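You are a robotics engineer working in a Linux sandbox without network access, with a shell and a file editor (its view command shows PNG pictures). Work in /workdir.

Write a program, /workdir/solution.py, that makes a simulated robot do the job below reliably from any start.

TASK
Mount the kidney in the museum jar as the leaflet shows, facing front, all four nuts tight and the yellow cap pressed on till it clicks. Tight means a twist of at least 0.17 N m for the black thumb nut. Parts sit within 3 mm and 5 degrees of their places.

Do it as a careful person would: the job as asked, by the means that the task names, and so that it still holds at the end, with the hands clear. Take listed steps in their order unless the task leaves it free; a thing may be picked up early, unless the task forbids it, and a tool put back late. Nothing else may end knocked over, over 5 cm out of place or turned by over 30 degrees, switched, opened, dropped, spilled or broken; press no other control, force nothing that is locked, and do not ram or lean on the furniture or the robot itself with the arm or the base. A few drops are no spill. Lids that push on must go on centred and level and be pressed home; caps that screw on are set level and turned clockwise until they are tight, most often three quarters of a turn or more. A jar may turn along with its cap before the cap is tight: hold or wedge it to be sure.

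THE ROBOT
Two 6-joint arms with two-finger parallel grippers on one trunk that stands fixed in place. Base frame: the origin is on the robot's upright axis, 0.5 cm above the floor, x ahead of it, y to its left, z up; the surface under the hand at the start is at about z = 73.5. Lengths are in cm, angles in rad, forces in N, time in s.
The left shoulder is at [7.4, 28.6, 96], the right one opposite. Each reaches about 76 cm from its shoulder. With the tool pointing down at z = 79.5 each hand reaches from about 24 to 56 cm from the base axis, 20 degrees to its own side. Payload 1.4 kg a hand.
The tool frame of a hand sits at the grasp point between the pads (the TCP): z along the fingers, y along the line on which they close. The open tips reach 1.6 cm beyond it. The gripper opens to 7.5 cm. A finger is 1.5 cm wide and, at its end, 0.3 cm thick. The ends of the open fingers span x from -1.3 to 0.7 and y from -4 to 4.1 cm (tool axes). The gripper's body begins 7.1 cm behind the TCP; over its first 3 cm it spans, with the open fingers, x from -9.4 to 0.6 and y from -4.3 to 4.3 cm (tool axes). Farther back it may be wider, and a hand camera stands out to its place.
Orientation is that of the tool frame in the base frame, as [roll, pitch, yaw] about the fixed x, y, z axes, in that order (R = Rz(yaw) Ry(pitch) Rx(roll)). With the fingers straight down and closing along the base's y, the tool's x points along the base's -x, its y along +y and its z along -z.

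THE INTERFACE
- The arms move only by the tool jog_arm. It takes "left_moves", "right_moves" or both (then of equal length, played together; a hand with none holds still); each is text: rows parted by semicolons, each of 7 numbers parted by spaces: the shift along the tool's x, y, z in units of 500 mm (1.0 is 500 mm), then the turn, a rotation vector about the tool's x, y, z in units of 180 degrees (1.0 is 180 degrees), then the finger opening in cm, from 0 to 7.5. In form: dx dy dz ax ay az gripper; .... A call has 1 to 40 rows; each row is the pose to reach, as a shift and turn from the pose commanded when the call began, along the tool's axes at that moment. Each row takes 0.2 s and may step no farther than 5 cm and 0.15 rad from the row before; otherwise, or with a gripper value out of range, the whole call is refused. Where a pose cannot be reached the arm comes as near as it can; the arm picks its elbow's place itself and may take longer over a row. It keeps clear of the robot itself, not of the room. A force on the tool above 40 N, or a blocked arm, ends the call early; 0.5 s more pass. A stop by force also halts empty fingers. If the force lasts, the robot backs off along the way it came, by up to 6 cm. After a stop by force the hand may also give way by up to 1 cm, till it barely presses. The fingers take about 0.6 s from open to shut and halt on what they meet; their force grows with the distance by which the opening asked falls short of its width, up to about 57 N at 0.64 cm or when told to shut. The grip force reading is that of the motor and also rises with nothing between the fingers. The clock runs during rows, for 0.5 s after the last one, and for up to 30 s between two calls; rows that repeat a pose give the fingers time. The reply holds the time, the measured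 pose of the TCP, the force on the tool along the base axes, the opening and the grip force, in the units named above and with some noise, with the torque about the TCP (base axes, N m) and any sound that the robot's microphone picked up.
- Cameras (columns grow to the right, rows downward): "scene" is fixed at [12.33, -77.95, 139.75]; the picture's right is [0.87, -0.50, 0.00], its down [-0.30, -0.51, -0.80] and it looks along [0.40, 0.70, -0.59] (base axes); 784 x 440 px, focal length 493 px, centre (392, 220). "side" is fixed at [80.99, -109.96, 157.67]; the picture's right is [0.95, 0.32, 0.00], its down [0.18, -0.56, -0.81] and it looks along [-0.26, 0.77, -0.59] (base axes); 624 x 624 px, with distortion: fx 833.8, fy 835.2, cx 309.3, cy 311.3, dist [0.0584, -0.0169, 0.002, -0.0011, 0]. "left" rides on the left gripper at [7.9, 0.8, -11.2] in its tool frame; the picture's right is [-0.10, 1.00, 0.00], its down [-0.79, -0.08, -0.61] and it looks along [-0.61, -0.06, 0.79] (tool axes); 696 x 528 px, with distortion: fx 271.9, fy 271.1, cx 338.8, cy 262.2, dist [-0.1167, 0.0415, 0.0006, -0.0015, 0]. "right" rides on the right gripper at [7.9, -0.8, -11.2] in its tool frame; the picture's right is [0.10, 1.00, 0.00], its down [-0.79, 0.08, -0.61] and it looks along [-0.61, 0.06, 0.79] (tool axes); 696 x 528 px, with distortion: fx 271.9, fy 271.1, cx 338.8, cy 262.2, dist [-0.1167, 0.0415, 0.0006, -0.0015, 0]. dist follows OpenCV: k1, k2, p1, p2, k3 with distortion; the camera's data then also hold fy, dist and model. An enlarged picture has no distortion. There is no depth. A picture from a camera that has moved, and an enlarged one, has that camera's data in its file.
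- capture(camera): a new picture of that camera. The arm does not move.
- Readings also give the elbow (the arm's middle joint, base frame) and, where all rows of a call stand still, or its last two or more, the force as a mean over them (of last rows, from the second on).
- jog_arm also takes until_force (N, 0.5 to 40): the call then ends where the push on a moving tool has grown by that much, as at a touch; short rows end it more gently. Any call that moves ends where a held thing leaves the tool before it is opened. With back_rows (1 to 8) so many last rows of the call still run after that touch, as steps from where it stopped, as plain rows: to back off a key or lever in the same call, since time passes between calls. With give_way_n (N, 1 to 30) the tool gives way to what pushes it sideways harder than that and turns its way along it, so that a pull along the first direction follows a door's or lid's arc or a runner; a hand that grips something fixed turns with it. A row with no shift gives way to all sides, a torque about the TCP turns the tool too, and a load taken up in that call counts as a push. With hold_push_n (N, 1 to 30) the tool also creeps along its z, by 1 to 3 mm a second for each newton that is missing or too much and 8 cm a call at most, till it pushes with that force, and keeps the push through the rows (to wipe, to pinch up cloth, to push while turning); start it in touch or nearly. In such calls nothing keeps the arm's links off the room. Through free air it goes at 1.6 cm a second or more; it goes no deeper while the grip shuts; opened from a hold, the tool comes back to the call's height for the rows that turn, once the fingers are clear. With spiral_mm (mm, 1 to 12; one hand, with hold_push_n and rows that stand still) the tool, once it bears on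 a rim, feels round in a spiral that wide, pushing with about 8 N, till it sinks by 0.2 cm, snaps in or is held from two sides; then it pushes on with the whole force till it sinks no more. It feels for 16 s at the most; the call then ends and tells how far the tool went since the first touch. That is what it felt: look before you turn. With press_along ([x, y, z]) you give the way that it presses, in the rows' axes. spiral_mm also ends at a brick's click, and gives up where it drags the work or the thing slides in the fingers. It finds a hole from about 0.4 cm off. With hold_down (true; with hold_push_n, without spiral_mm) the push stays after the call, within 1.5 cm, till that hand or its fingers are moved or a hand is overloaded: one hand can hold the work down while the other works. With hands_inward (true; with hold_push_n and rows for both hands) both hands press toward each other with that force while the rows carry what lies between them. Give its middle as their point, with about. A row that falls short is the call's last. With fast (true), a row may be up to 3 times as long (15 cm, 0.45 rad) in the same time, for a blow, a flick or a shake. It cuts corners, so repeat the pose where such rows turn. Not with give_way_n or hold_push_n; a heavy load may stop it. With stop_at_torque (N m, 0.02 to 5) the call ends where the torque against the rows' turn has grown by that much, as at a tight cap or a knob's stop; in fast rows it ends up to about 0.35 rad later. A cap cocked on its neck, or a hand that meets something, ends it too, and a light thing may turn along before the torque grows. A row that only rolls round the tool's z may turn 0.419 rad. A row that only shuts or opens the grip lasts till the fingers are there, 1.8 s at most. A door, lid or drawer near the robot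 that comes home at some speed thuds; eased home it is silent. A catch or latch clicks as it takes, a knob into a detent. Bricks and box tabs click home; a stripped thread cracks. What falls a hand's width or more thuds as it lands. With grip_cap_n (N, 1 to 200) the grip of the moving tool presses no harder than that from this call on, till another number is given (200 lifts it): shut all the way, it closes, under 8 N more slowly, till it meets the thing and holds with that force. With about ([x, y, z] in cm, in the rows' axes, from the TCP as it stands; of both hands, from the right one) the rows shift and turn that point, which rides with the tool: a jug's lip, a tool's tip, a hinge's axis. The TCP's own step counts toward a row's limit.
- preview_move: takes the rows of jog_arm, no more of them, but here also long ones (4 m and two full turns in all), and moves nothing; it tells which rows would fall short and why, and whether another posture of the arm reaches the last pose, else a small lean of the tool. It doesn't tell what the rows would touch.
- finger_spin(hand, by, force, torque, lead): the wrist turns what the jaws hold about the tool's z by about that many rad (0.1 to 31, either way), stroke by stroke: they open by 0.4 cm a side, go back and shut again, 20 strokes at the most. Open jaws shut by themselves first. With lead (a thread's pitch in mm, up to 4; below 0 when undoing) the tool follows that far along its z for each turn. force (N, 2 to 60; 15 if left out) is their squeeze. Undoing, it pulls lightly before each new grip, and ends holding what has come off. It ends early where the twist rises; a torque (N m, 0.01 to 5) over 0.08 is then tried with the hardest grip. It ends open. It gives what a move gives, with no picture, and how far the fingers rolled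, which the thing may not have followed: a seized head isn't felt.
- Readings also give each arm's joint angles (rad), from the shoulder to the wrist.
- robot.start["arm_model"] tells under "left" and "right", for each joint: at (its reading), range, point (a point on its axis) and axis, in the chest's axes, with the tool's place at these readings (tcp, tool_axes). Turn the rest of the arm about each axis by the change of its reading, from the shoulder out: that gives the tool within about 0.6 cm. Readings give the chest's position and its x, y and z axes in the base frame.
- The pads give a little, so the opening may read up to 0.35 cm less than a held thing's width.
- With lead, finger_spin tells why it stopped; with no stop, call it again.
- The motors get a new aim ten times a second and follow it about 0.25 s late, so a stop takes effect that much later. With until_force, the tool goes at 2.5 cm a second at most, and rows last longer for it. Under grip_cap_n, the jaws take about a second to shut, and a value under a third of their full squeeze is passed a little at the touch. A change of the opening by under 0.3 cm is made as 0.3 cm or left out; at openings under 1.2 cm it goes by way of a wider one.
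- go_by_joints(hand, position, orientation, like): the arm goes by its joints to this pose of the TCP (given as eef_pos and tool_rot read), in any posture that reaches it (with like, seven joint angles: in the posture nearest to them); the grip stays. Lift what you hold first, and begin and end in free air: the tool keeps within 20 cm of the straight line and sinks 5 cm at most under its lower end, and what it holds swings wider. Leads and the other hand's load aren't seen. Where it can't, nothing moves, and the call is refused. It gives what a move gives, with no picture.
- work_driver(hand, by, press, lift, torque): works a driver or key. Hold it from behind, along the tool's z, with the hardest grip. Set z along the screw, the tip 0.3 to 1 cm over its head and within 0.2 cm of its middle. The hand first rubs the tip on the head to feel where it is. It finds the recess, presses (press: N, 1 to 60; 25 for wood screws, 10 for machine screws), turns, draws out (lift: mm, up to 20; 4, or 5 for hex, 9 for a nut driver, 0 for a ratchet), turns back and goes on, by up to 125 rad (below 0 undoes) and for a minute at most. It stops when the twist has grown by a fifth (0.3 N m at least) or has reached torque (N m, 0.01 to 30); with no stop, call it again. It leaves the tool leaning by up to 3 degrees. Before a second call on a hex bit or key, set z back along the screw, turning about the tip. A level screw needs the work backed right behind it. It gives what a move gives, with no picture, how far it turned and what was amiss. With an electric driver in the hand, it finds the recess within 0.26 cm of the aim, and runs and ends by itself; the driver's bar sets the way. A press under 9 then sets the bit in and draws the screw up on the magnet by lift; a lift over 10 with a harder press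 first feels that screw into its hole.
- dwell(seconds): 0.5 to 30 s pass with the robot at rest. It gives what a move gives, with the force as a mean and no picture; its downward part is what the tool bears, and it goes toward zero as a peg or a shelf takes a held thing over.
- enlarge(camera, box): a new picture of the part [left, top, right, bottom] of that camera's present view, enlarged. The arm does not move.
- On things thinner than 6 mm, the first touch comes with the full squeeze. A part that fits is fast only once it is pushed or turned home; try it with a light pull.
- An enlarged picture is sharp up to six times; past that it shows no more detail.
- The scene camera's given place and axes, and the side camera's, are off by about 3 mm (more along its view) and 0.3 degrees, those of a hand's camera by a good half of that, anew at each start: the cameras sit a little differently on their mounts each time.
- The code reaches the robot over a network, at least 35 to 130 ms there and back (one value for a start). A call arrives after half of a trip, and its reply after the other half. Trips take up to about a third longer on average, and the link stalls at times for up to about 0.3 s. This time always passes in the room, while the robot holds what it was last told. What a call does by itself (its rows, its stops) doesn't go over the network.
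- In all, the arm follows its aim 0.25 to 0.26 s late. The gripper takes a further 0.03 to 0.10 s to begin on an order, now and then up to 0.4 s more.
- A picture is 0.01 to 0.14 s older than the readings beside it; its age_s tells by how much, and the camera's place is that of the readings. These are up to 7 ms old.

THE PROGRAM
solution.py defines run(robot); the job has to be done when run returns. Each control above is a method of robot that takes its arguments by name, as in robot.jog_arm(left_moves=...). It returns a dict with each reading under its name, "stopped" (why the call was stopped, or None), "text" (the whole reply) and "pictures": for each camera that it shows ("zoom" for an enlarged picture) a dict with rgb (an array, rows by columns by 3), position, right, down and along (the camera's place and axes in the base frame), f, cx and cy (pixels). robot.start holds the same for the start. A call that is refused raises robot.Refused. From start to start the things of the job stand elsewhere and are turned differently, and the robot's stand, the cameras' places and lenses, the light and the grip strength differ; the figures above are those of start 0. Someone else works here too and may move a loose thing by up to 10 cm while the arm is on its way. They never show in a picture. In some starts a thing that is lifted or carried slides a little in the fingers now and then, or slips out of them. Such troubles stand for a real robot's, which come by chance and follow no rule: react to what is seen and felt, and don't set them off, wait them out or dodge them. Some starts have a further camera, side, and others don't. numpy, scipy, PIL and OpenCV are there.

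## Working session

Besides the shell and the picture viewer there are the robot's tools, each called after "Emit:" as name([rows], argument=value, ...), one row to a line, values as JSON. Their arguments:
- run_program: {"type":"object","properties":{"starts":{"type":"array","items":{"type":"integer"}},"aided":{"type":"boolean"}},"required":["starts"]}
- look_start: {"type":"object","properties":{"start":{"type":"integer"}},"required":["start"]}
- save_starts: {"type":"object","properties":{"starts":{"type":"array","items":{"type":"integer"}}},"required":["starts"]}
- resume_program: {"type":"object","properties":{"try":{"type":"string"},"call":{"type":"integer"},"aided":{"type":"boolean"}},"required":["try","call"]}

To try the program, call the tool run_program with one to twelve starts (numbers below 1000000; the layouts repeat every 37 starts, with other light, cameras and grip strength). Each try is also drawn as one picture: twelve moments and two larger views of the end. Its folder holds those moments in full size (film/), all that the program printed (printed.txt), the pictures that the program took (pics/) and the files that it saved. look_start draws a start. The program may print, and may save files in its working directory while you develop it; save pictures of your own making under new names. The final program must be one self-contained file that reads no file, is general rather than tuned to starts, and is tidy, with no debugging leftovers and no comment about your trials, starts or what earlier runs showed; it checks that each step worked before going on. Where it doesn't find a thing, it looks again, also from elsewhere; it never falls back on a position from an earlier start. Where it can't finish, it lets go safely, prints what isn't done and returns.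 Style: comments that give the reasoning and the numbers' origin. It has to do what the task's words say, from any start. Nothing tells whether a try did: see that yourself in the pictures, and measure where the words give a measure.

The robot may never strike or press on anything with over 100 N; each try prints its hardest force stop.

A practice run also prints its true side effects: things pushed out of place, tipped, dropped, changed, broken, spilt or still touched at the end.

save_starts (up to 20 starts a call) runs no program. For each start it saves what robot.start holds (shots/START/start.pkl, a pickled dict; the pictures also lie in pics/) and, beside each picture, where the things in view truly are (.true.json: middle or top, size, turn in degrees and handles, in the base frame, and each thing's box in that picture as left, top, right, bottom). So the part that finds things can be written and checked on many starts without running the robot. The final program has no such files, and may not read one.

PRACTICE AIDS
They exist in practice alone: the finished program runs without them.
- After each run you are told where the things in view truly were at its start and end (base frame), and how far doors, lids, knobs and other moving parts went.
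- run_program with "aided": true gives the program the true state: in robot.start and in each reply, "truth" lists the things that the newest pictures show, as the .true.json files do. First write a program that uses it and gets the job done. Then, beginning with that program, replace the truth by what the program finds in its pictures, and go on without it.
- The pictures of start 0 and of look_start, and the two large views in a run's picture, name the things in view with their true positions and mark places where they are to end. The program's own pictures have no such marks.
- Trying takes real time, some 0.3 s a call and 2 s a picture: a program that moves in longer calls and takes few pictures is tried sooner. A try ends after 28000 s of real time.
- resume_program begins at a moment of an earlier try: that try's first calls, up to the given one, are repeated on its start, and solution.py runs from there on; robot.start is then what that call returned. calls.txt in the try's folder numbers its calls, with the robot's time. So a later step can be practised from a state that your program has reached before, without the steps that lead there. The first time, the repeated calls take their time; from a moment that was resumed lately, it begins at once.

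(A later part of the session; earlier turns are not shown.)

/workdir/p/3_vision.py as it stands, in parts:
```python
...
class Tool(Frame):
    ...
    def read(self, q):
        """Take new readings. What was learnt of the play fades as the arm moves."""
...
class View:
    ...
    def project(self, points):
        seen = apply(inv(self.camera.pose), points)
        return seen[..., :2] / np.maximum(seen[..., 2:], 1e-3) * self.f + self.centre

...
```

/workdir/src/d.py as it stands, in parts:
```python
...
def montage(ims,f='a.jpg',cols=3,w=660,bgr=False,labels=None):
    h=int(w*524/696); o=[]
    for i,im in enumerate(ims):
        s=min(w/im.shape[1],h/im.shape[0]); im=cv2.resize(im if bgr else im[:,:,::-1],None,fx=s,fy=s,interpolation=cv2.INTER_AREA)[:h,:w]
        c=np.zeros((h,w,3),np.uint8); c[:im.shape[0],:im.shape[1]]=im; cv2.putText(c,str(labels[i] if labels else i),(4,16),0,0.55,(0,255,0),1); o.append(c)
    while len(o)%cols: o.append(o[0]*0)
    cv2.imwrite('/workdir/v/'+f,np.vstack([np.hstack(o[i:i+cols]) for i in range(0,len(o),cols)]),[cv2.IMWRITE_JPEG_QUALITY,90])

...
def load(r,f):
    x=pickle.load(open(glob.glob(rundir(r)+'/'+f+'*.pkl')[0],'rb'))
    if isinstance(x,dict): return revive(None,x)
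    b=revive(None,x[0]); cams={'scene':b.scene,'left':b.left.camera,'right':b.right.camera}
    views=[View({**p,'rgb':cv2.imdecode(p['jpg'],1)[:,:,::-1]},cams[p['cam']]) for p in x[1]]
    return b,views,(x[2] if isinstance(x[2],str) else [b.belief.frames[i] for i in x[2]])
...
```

View /workdir/runs/045_start49/film.png

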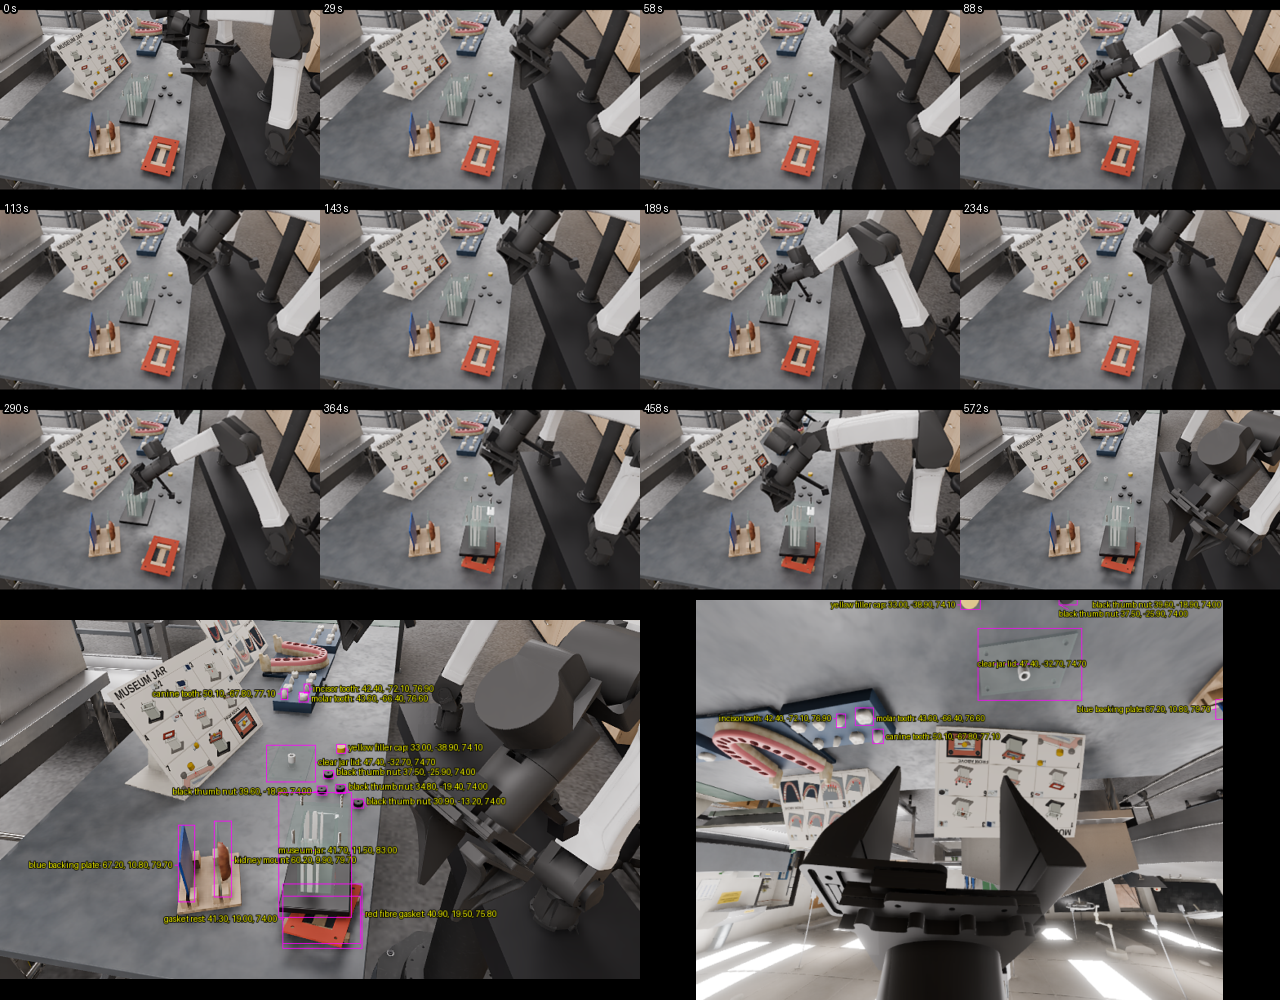

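```bash
cd /workdir && head -n 28 runs/045_start49/log.txt | cut -c1-220; sed -n '215,345p' p/3_vision.py
```

```text
[0 0s] ===== STEP 0 finding the fingertips clock 0 MB 89
[1 2s] fingers [0.96] [  7.89   0.79 -11.64]
[2 4s] fingers [0.95] [  7.94  -0.75 -11.51]
[2 4s] ===== STEP 1 finding the parts clock 0 MB 105
[8 16s] guess 2.2s gasket s(41 19) r(42 19) l(42 19) l(35 21) r(40 22) l(40 23) s(38 18)
[12 25s] o001 3.9s l:-0.02 r:0.97 s:0.98 gasket (41.06 19.01 1.40 | 0.0 -0.0 -108.6) d0.41
[12 26s] guess 1.4s holder s(63 11) l(53 14) r(62 11) r(65 17) s(73 -26) r(57 13) r(73 -26)
[16 39s] o002 5.4s l:-0.02/-0.08/0.07 r:0.61/0.78/0.62 s:0.84/0.87/0.80 holder (63.24 10.25 -0.00 | 0.0 -0.0 -82.6) d1.20; blue p (0.01 3.58 0.78 | -0.2 0.0 -0.2) d0.02; kidney (-0.02 -2.41 0.78 | 1.5 0.0 -0.1) d0.04
[16 43s] guess 4.0s jar l(40 -1) r(49 -8) s(24 28) s(27 27) s(50 -6) l(41 10) l(71 -4)
[20 59s] o003 6.8s l:0.06 r:-0.01 s:0.00 jar (43.25 -1.51 0.00 | 0.0 0.0 -105.0) d0.00
[24 79s] o004 10.2s l:-0.04 r:0.72 s:0.77 jar (49.99 -7.12 0.00 | -0.0 0.0 -102.8) d2.87
[24 83s] guess 4.3s lid r(47 -33) l(43 -1) r(63 -51) r(33 1) r(66 -51) l(51 -37) s(46 -32)
[28 99s] o005 2.7s l:-0.02 r:0.96 s:0.70 lid (46.41 -32.55 -0.00 | 0.0 0.0 -101.4) d0.19
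[28 100s] guess 1.6s cap s(32 -37) s(74 -31) l(61 -17) r(78 -25) r(32 -37) s(74 -42) l(63 -25)
[31 109s] o006 1.6s r:0.96 s:0.96 cap (32.02 -38.64 0.00 | 0.0 0.0 -180.0) d1.55
[31 118s] guess 8.5s nut r(36 -25) s(37 -25) s(34 -18) s(39 -18) r(38 -18) r(34 -19) s(30 -12)
[35 136s] o007 11.1s l:0.00 r:0.82 s:0.92 nut (36.64 -25.68 -0.00 | 0.0 0.0 180.0) d1.17
[35 143s] guess 7.1s nut s(31 -12) s(34 -18) s(39 -18) r(39 -18) r(34 -19) l(31 -11) r(30 -13)
[39 161s] o008 8.2s l:0.53 r:0.85 s:0.91 nut (30.39 -13.57 -0.00 | -0.0 -0.0 180.0) d1.56
[39 171s] guess 10.4s nut s(34 -19) s(39 -18) r(39 -19) l(30 -12) s(31 -12) r(34 -19) l(26 -13)
[43 186s] o009 4.4s l:0.02 r:0.83 s:0.90 nut (34.32 -19.87 0.00 | 0.0 0.0 -180.0) d0.94
[43 192s] guess 6.5s nut s(30 -12) l(30 -12) s(39 -18) r(39 -19) l(26 -13) s(67 -39) r(67 -39)
[47 207s] o010 6.3s l:0.04 r:0.88 s:0.92 nut (39.19 -19.40 0.00 | -0.0 0.0 180.0) d0.69
[47 207s] ===== STEP 2 the blue plate in the rear groove clock 63.5 MB 220
[47 207s] CHECKPOINT 02
[47 209s] plan jar 0.5700066754286954 2.338881261949647 (array([ 0.,  0., 12.]), 'left', '(-6.70 -0.82 14.23 | 180.0 52.0 -90.0)')
[52 221s] o011 3.2s l:-0.03 jar (50.40 -7.86 -0.00 | -0.0 0.0 -102.7) d0.00
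[56 240s] o012 14.1s l:-0.03 r:0.62 s:0.75 jar (50.42 -7.84 0.00 | -0.0 0.0 -102.7) d0.03

    def save(self):
        return self.covariance.copy(), [(f.value, f.parent, f.placed) for f in self.frames]

    def restore(self, saved):
        self.covariance = saved[0].copy()
        for frame, state in zip(self.frames, saved[1]):
            frame.value, frame.parent, frame.placed = state

    def move(self, step):
        for frame in self.frames:
            frame.move(step[frame.slots])

    def hidden(self, eye, points):
        """Which points have a solid between them and the eye."""
        if len(points) > 4000:
            return np.concatenate([self.hidden(eye, part) for part in np.array_split(points, len(points) // 2000)])
        out = np.zeros(len(points), bool)
        for frame in self.frames:
            if frame.known and frame.shape and len(points):
                planes = (np.vstack(frame.shape.solids) @ inv(frame.pose)).astype(np.float32)
                starts = np.cumsum([0] + [len(s) for s in frame.shape.solids[:-1]])
                rate = planes[:, :3] @ (points - eye).astype(np.float32).T + np.float32(1e-9)
                # Solids count 0.1 mm smaller, so that they don't hide their own edges.
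                cut = -(planes[:, :3] @ eye + planes[:, 3] + 0.01).astype(np.float32)[:, None] / rate
                enters = np.maximum.reduceat(np.where(rate < 0, cut, 0), starts).clip(0, None)
                leaves = np.minimum.reduceat(np.where(rate > 0, cut, 1), starts).clip(None, 1)
                out |= ((0 < enters) & (enters < leaves)).any(0)
        return out

    def slopes(self, mover, watcher, points, directions):
        """How far points on one frame move along directions, as seen from another, with each number."""
        J = np.zeros((len(points), len(self.covariance)))
        for frame in set(mover.chain()) ^ set(watcher.chain()):
            W = frame.pose
            local = np.c_[directions @ W[:3, :3], np.cross(points - W[:3, 3], directions) @ W[:3, :3]]
            J[:, frame.slots] = local @ frame.twists() * (1 if frame in mover.chain() else -1)
        return J

    def measure(self, slopes, misses, spread):
        """Take in measurements, each good to `spread`, that exceed what was believed by `misses`."""
        PJ = self.covariance @ slopes.T
        gain = PJ @ inv(slopes @ PJ + np.eye(len(slopes)) * spread ** 2)
        self.move(gain @ misses)
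        self.covariance = self.covariance - gain @ PJ.T

    def sight(self, thing, camera, place, spread):
        """Take in that a thing's upright axis passes within `spread` cm of the line of sight to a place."""
        point = np.r_[thing.pose[:2, 3], place[2]]
        across = np.linalg.svd([place - camera.pose[:3, 3]])[2][1:]
        self.measure(self.slopes(thing, camera, np.array([point, point]), across), across @ (place - point), spread)

    def doubt(self, mover, watcher, points=((0, 0, 0),)):
        """The widest standard deviation of points on one frame, as seen from another."""
        widest = 0
        for point in apply(mover.pose, points):
            J = self.slopes(mover, watcher, np.tile(point, (3, 1)), np.eye(3))
            widest = max(widest, np.linalg.eigvalsh(J @ self.covariance @ J.T)[-1])
        return np.sqrt(widest)

    def _hunt(self, A, places, clarity, weight, gone, width, reach):
        """Cross-entropy search, along the ways in which the belief is least sure, for the step that
        lays most points on edges. Steps count in standard deviations; A turns them into pixels."""
        pick = self.random.choice(len(weight), 300, p=weight / weight.sum())
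        _, sizes, ways = np.linalg.svd(A[pick], full_matrices=False)
        ways = ways[:max(1, min(10, (sizes > 0.4 * np.sqrt(len(pick))).sum()))]
        pixels = np.arange(-reach - 1, reach + 2)
        moves = (A[pick] @ ways.T).astype(np.float32)
        blurs = np.geomspace(max(reach / 9, 1.5), 1.3, 9)
        tables = [np.pad((clarity[pick, :, None] * np.exp(-0.5 * ((places[pick, :, None] - pixels[1:-1]) / blur) ** 2))
                         .max(1), ((0, 0), (1, 1))).astype(np.float32).ravel() for blur in blurs]
        rows = np.arange(len(pick)) * len(pixels)
        found = []
        for start in width * np.array([0.3, 0.7, 1.0, 1.4])[:2 + 2 * (reach > 20)]:
            middle, root = np.zeros(len(ways)), np.eye(len(ways)) * start
            for table in tables:
                steps = middle + self.random.standard_normal((800, len(ways))) @ root.T
                at = (steps.astype(np.float32) @ moves.T + (reach + 1.5)).clip(0, len(pixels) - 1).astype(np.int32)
                score = table[rows + at].sum(1) - 0.4 * ((steps + ways @ gone) ** 2).sum(1)
                best = steps[np.argsort(-score)[:40]]
                middle = best[:12].mean(0)
                root = np.linalg.cholesky(np.atleast_2d(np.cov(best.T)) + 0.12 * root @ root.T)
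            found.append((score.max(), middle @ ways))
        return max(found, key=lambda f: f[0])[1]

    def _fit(self, pairs, widths, moved):
        """Lay outlines, given as (view, thing), on their pictures, searching so many standard deviations
        wide in turn. `moved` is how far the mean has come already from where the covariance was centred.
        Returns that anew, and for each outline its fit (0 by chance, 1 at best) and its weight."""
        n = len(moved)
        root = np.linalg.cholesky(self.covariance + 1e-12 * np.eye(n))
        gone, information = np.linalg.solve(root, moved), np.eye(n)
        for width in widths:
            outlines = [o for o in (Outline(*pair) for pair in pairs) if len(o.points) >= 12]
            if not outlines:
                break
            A = np.vstack([o.slopes() for o in outlines]) @ root
            doubt = np.percentile(norm(A), 95) * width
            reach = int(np.clip(2.5 * doubt, 10, 120))
            for o in outlines:
                o.search(reach)
            places, clarity, pixel_size = (np.concatenate([getattr(o, name) for o in outlines])
                                           for name in ("places", "clarity", "pixel_size"))
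            # Errors along an outline hang together: count it as 40 free points at most, each good
            # to 0.6 pixels and to 0.15 mm of the shape.
            weight = np.concatenate([o.weight * min(1, 40 / o.weight.sum()) for o in outlines])
            worth = weight / (0.6 ** 2 + (0.015 / pixel_size) ** 2)
            step = self._hunt(A, places, clarity, weight, gone, width, reach) if doubt > 1.5 else np.zeros(n)
            for blur in np.geomspace(2.2, 0.9, 8):
                way, trust = nearest_edge(places, clarity, A @ step, np.hypot(blur, 0.012 / pixel_size)[:, None])
                weighted = A.T * (worth * trust)
                information = weighted @ A + np.eye(n)
                step = step + np.linalg.solve(information, weighted @ way - step - gone)
            self.move(root @ step)
            gone += step
        self.covariance = root @ np.linalg.solve(information, root.T)
        return root @ gone, {(o.view, o.thing): (np.average(o.matches(), weights=o.weight), o.weight.sum())
                             for o in outlines}

    def _fit_in_turn(self, views, things):
        """Fit things to one picture after the other, searching wider while an outline fits badly,
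        then all outlines that did fit together."""
        prior, moved, fits = self.covariance.copy(), np.zeros(len(self.covariance)), {}
        for view in views:
            before, tries = self.save(), []
            for width in 1, 2, 4:
                self.restore(before)
                step, found = self._fit([(view, thing) for thing in things], (width, 0.3, 0), np.zeros_like(moved))
                tries.append((sum(fit * np.sqrt(weight) for fit, weight in found.values()) / width ** 0.15,
                              step, found, self.save()))
                if all(fit > 0.65 for fit, _ in found.values()):
```

```bash
cd /workdir && ./L 045.64 'STEP 2' 'xxx' 200 | head -7;  ./L 045.67 'STEP 2' 'xxx' 200 | head -7; ./m 045.49 3 440 'o001_*' 'o002_*'
```

```text
[41 171s] ===== STEP 2 the blue plate in the rear groove clock 45.5 MB 219
[41 172s] plan jar -4.485376261281445 2.2641052816100142 (array([ 0., 0., 16.]), 'left', '(-6.70 -0.82 14.23 | 180.0 52.0 -90.0)')
[45 180s] o010 0.4s l:0.83 jar (59.89 6.23 0.00 | -0.0 0.0 -93.3) d0.07
[48 186s] o011 0.3s l:0.81 jar (59.88 6.23 0.00 | -0.0 0.0 -93.3) d0.01
[52 193s] o012 0.5s l:0.79 jar (59.89 6.22 0.00 | -0.0 0.0 -93.3) d0.00
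[55 197s] o013 0.3s l:0.82 jar (59.88 6.22 0.00 | -0.0 0.0 -93.3) d0.00
[56 199s] TROUBLE the fingers shut to 3.57 cm on the jar
[45 186s] ===== STEP 2 the blue plate in the rear groove clock 47.3 MB 218
[45 188s] plan jar -0.3233821264583647 2.3337319148208917 (array([ 0., 0., 12.]), 'left', '(-6.70 -0.82 14.23 | 180.0 52.0 -90.0)')
[49 196s] o011 0.9s l:0.79 jar (52.31 -6.68 0.00 | -0.0 0.0 -97.1) d0.04
[52 200s] o012 0.4s l:0.78 jar (52.32 -6.68 0.00 | -0.0 0.0 -97.1) d0.00
[55 206s] o013 1.0s l:0.77 jar (52.31 -6.68 0.00 | -0.0 0.0 -97.1) d0.00
[62 214s] o014 0.8s l:0.80 jar (52.33 -6.67 0.00 | -0.0 0.0 -97.1) d0.02
[63 217s] TROUBLE the fingers shut to 3.58 cm on the jar
```

View /workdir/v/m.jpg

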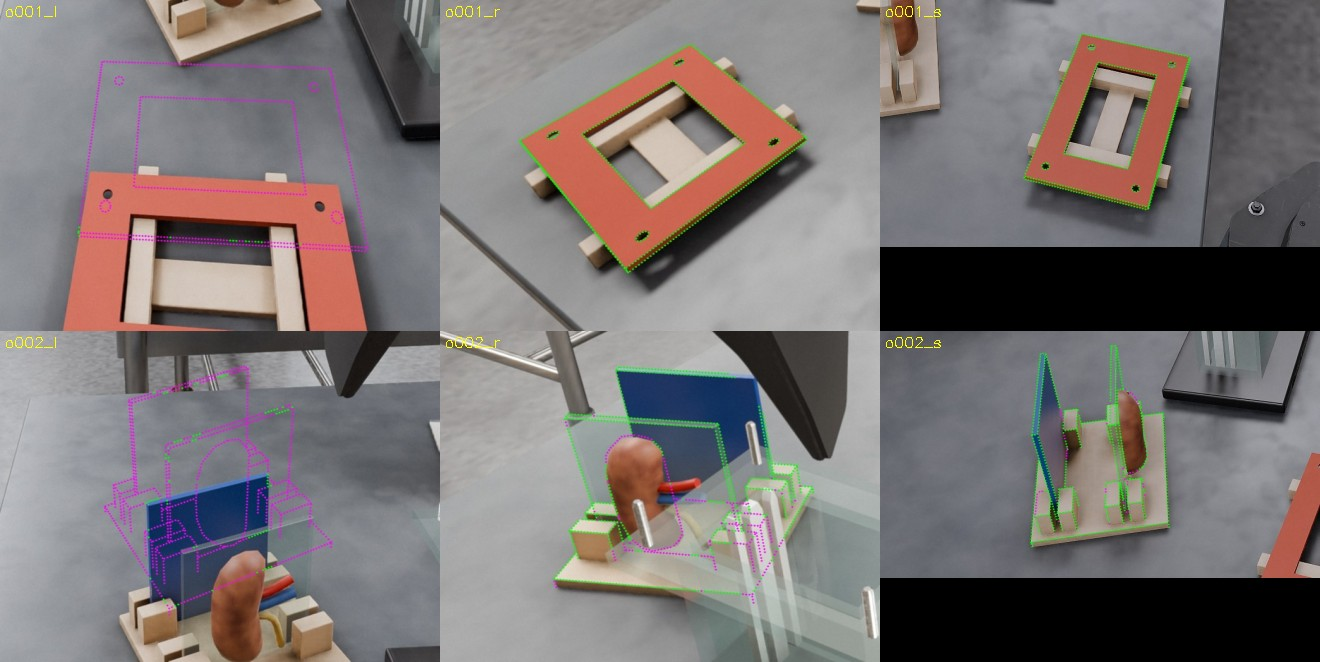

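```bash
cd /workdir && sed -n '345,465p' p/3_vision.py; cat > /tmp/a.py <<'E'
exec(open('/workdir/src/d.py').read())
b,views,kind=load('045.49','g01')
ims=[]
for v in views:
    im=v.rgb.copy()
    for p in [(42,19),(35,21)]: cv2.circle(im,tuple(v.project(np.array([[*p,75.0]]))[0].astype(int)),4,(0,255,0),-1)
    ims.append(im)
montage(ims[:2],cols=2,w=600)
E
python3 /tmp/a.py
```

```text
                if all(fit > 0.65 for fit, _ in found.values()):
                    break
            _, step, found, after = max(tries, key=lambda t: t[0])
            fits.update(found)
            good = any(fit > SEEN for fit, _ in found.values())
            self.restore(after if good else before)
            moved += step * good
        self.covariance = prior
        fits.update(self._fit([pair for pair in fits if fits[pair][0] > SEEN], (0, 0), moved)[1])
        return fits

    def observe(self, views, things):
        """Take in pictures of some things. The first picture can mislead, as of a sheet seen edge on, so
        where they disagree each gets its turn at being first. Returns each thing's fits, best first."""
        before, tries = self.save(), []
        for first in range(max(len(views), 1)):
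            self.restore(before)
            fits = self._fit_in_turn(views[first:] + views[:first], things)
            tries.append((sum(fit * np.sqrt(weight) for fit, weight in fits.values()), fits, self.save()))
            if all(fit > 0.6 for fit, _ in fits.values()):
                break
        _, fits, after = max(tries, key=lambda t: t[0])
        self.restore(after)
        return {thing: sorted((fits[v, t][0] for v, t in fits if t is thing), reverse=True) for thing in things}


# ---------------------------------------------------------------------------
# First guesses, by colour, on a picture laid flat on the table.
# ---------------------------------------------------------------------------

MAP_STEP = 1 / 3
MAP_X, MAP_Y = np.arange(15, 98, MAP_STEP), np.arange(-70, 66, MAP_STEP)     # a little more than the arms reach
YAWS = np.arange(-180, 0, 5) * DEG           # those at which a thing's front is toward the robot

# For each kind: colour, the height at which that shows, half sizes of the patch and of its hole.
PATCHES = {"jar": ("dark", 1.2, (9, 6.5), (5.5, 3.2)), "holder": ("wood", 1.0, (7, 6), (0, 0)),
           "gasket": ("red", 1.8, (8.2, 5.3), (5.2, 2.8)), "lid": (None, 0.7, (8.2, 5.3), (0, 0)),
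           "nut": ("dark", 1.0, (1.2, 1.2), (0, 0)), "cap": ("yellow", 1.0, (1.3, 1.3), (0, 0))}


def flatten(view, table, height):
    """A view laid on the level at that height over the table, and which cells of the map it shows."""
    points = grid(MAP_X, MAP_Y, [table.pose[2, 3] + height])
    pixels = view.project(points)
    shown = (pixels > 0).all(1) & (pixels < view.size).all(1)
    shown[shown] = ~table.belief.hidden(view.camera.pose[:3, 3], points[shown])
    shown = shown.reshape(len(MAP_X), len(MAP_Y))
    flat = view.sample(pixels.reshape(len(MAP_X), len(MAP_Y), 2)) + 8
    if shown.any():
        flat /= np.median(flat[shown], axis=0)       # most of it is grey: this takes out the colour cast
    return flat, shown


def stencil(size, yaw):
    """The x and y, in a thing's own axes, of the cells round it."""
    radius = int((np.hypot(*size) + 2) / MAP_STEP)
    cells = np.arange(-radius, radius + 1) * MAP_STEP
    return apply(turn("z", -yaw), grid(cells, cells, [0]))[:, :2].T.reshape(2, len(cells), -1)


def colour_scores(flat, shown, colour, size, hole):
    """For each yaw and each cell, how much more of a colour a patch there has than its surroundings."""
    flat = np.where(shown[..., None], flat, 1)
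    light = flat.mean(2)
    red, green, blue = np.moveaxis(flat, 2, 0) / light
    small = size[0] < 2
    light = light * 80 / cv2.medianBlur((light * 80).clip(1, 255).astype(np.uint8), 25 if small else 121)

    def ramp(value, zero, one):
        return np.clip((value - zero) / (one - zero), 0, 1)

    evidence = shown * {"dark": ramp(light, 0.9, 0.55) * ramp(abs(red - blue), 0.45, 0.25),
                        "red": ramp(red - green, 0.3, 0.5),
                        "yellow": ramp(green - blue, 0.2, 0.45) * ramp(red - green, 0.55, 0.4),
                        "wood": ramp(red - blue, 0.1, 0.22) * ramp(red - green, 0.45, 0.3)}[colour]
    for yaw in YAWS[:1] if small else YAWS:
        x, y = np.abs(stencil(size, yaw))
        outside = np.hypot(x, y) - size[0] if small else np.maximum(x - size[0], y - size[1])
        patch = (outside < 0) & ~((x < hole[0]) & (y < hole[1]))
        around = (outside > 0.7) & (outside < 2)
        yield cv2.filter2D(evidence.astype(np.float32), -1, patch / patch.sum() - 1.5 * around / around.sum())


def edge_scores(flat, shown, size):
    """For each yaw and each cell, how well edges run along all four sides of a clear rectangle there."""
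    light = cv2.GaussianBlur(np.log(flat[..., 0]), (0, 0), 0.8)      # greenish glass shows best in red
    slope = (cv2.Sobel(light, -1, 0, 1) + 1j * cv2.Sobel(light, -1, 1, 0)) / 8
    # Squaring makes an edge count alike from either side; 1 % a cell is a clear edge.
    edges = slope ** 2 / (abs(slope) ** 2 + 0.01 ** 2) * cv2.erode(shown.astype(np.uint8), np.ones((5, 5)))
    for yaw in YAWS:
        x, y = stencil(size, yaw)
        facing = (edges * np.exp(-2j * yaw)).real.astype(np.float32)
        sides = [(1, (abs(x - end) < 0.35) & (abs(y) < size[1])) for end in both(size[0])]
        sides += [(-1, (abs(y - end) < 0.35) & (abs(x) < size[0])) for end in both(size[1])]
        yield np.prod([cv2.filter2D(sign * facing, -1, side / side.sum()).clip(0.01, 1) for sign, side in sides], 0) ** 0.25


def likeness(view, kind, table):
    colour, height, size, hole = PATCHES[kind]
    flat, shown = flatten(view, table, height)
    scores = colour_scores(flat, shown, colour, size, hole) if colour else edge_scores(flat, shown, size)
    return np.array(list(scores)).clip(0, None), shown


def guesses(views, kind, table, centre):
    """Likely places of that kind of thing, best first, each as (camera, place, yaw). A thing on the table
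    shows alike in every view, unlike its picture on the leaflet; and the kit lies round a centre."""
    maps = [likeness(view, kind, table) for view in views]
    accord = sum(np.array([cv2.dilate(s, np.ones((4, 4))) for s in scores]) * shown for scores, shown in maps)
    accord /= sum(shown for _, shown in maps) + 0.5
    accord *= np.exp(-(norm(grid(MAP_X, MAP_Y) - centre) / 50) ** 4).reshape(accord.shape[1:])
    found = []
    for view, (scores, _) in zip(views, maps):
        merit = accord * np.sqrt(scores)
        best = merit.max(0)
        for i, j in np.argwhere((best == cv2.dilate(best, np.ones((9, 9)))) & (best > 0.01)):
            place = np.array([MAP_X[i], MAP_Y[j], table.pose[2, 3] + PATCHES[kind][1]])
            found.append((best[i, j], view.camera, place, YAWS[merit[:, i, j].argmax()]))
    return [f[1:] for f in sorted(found, key=lambda f: -f[0])]
```

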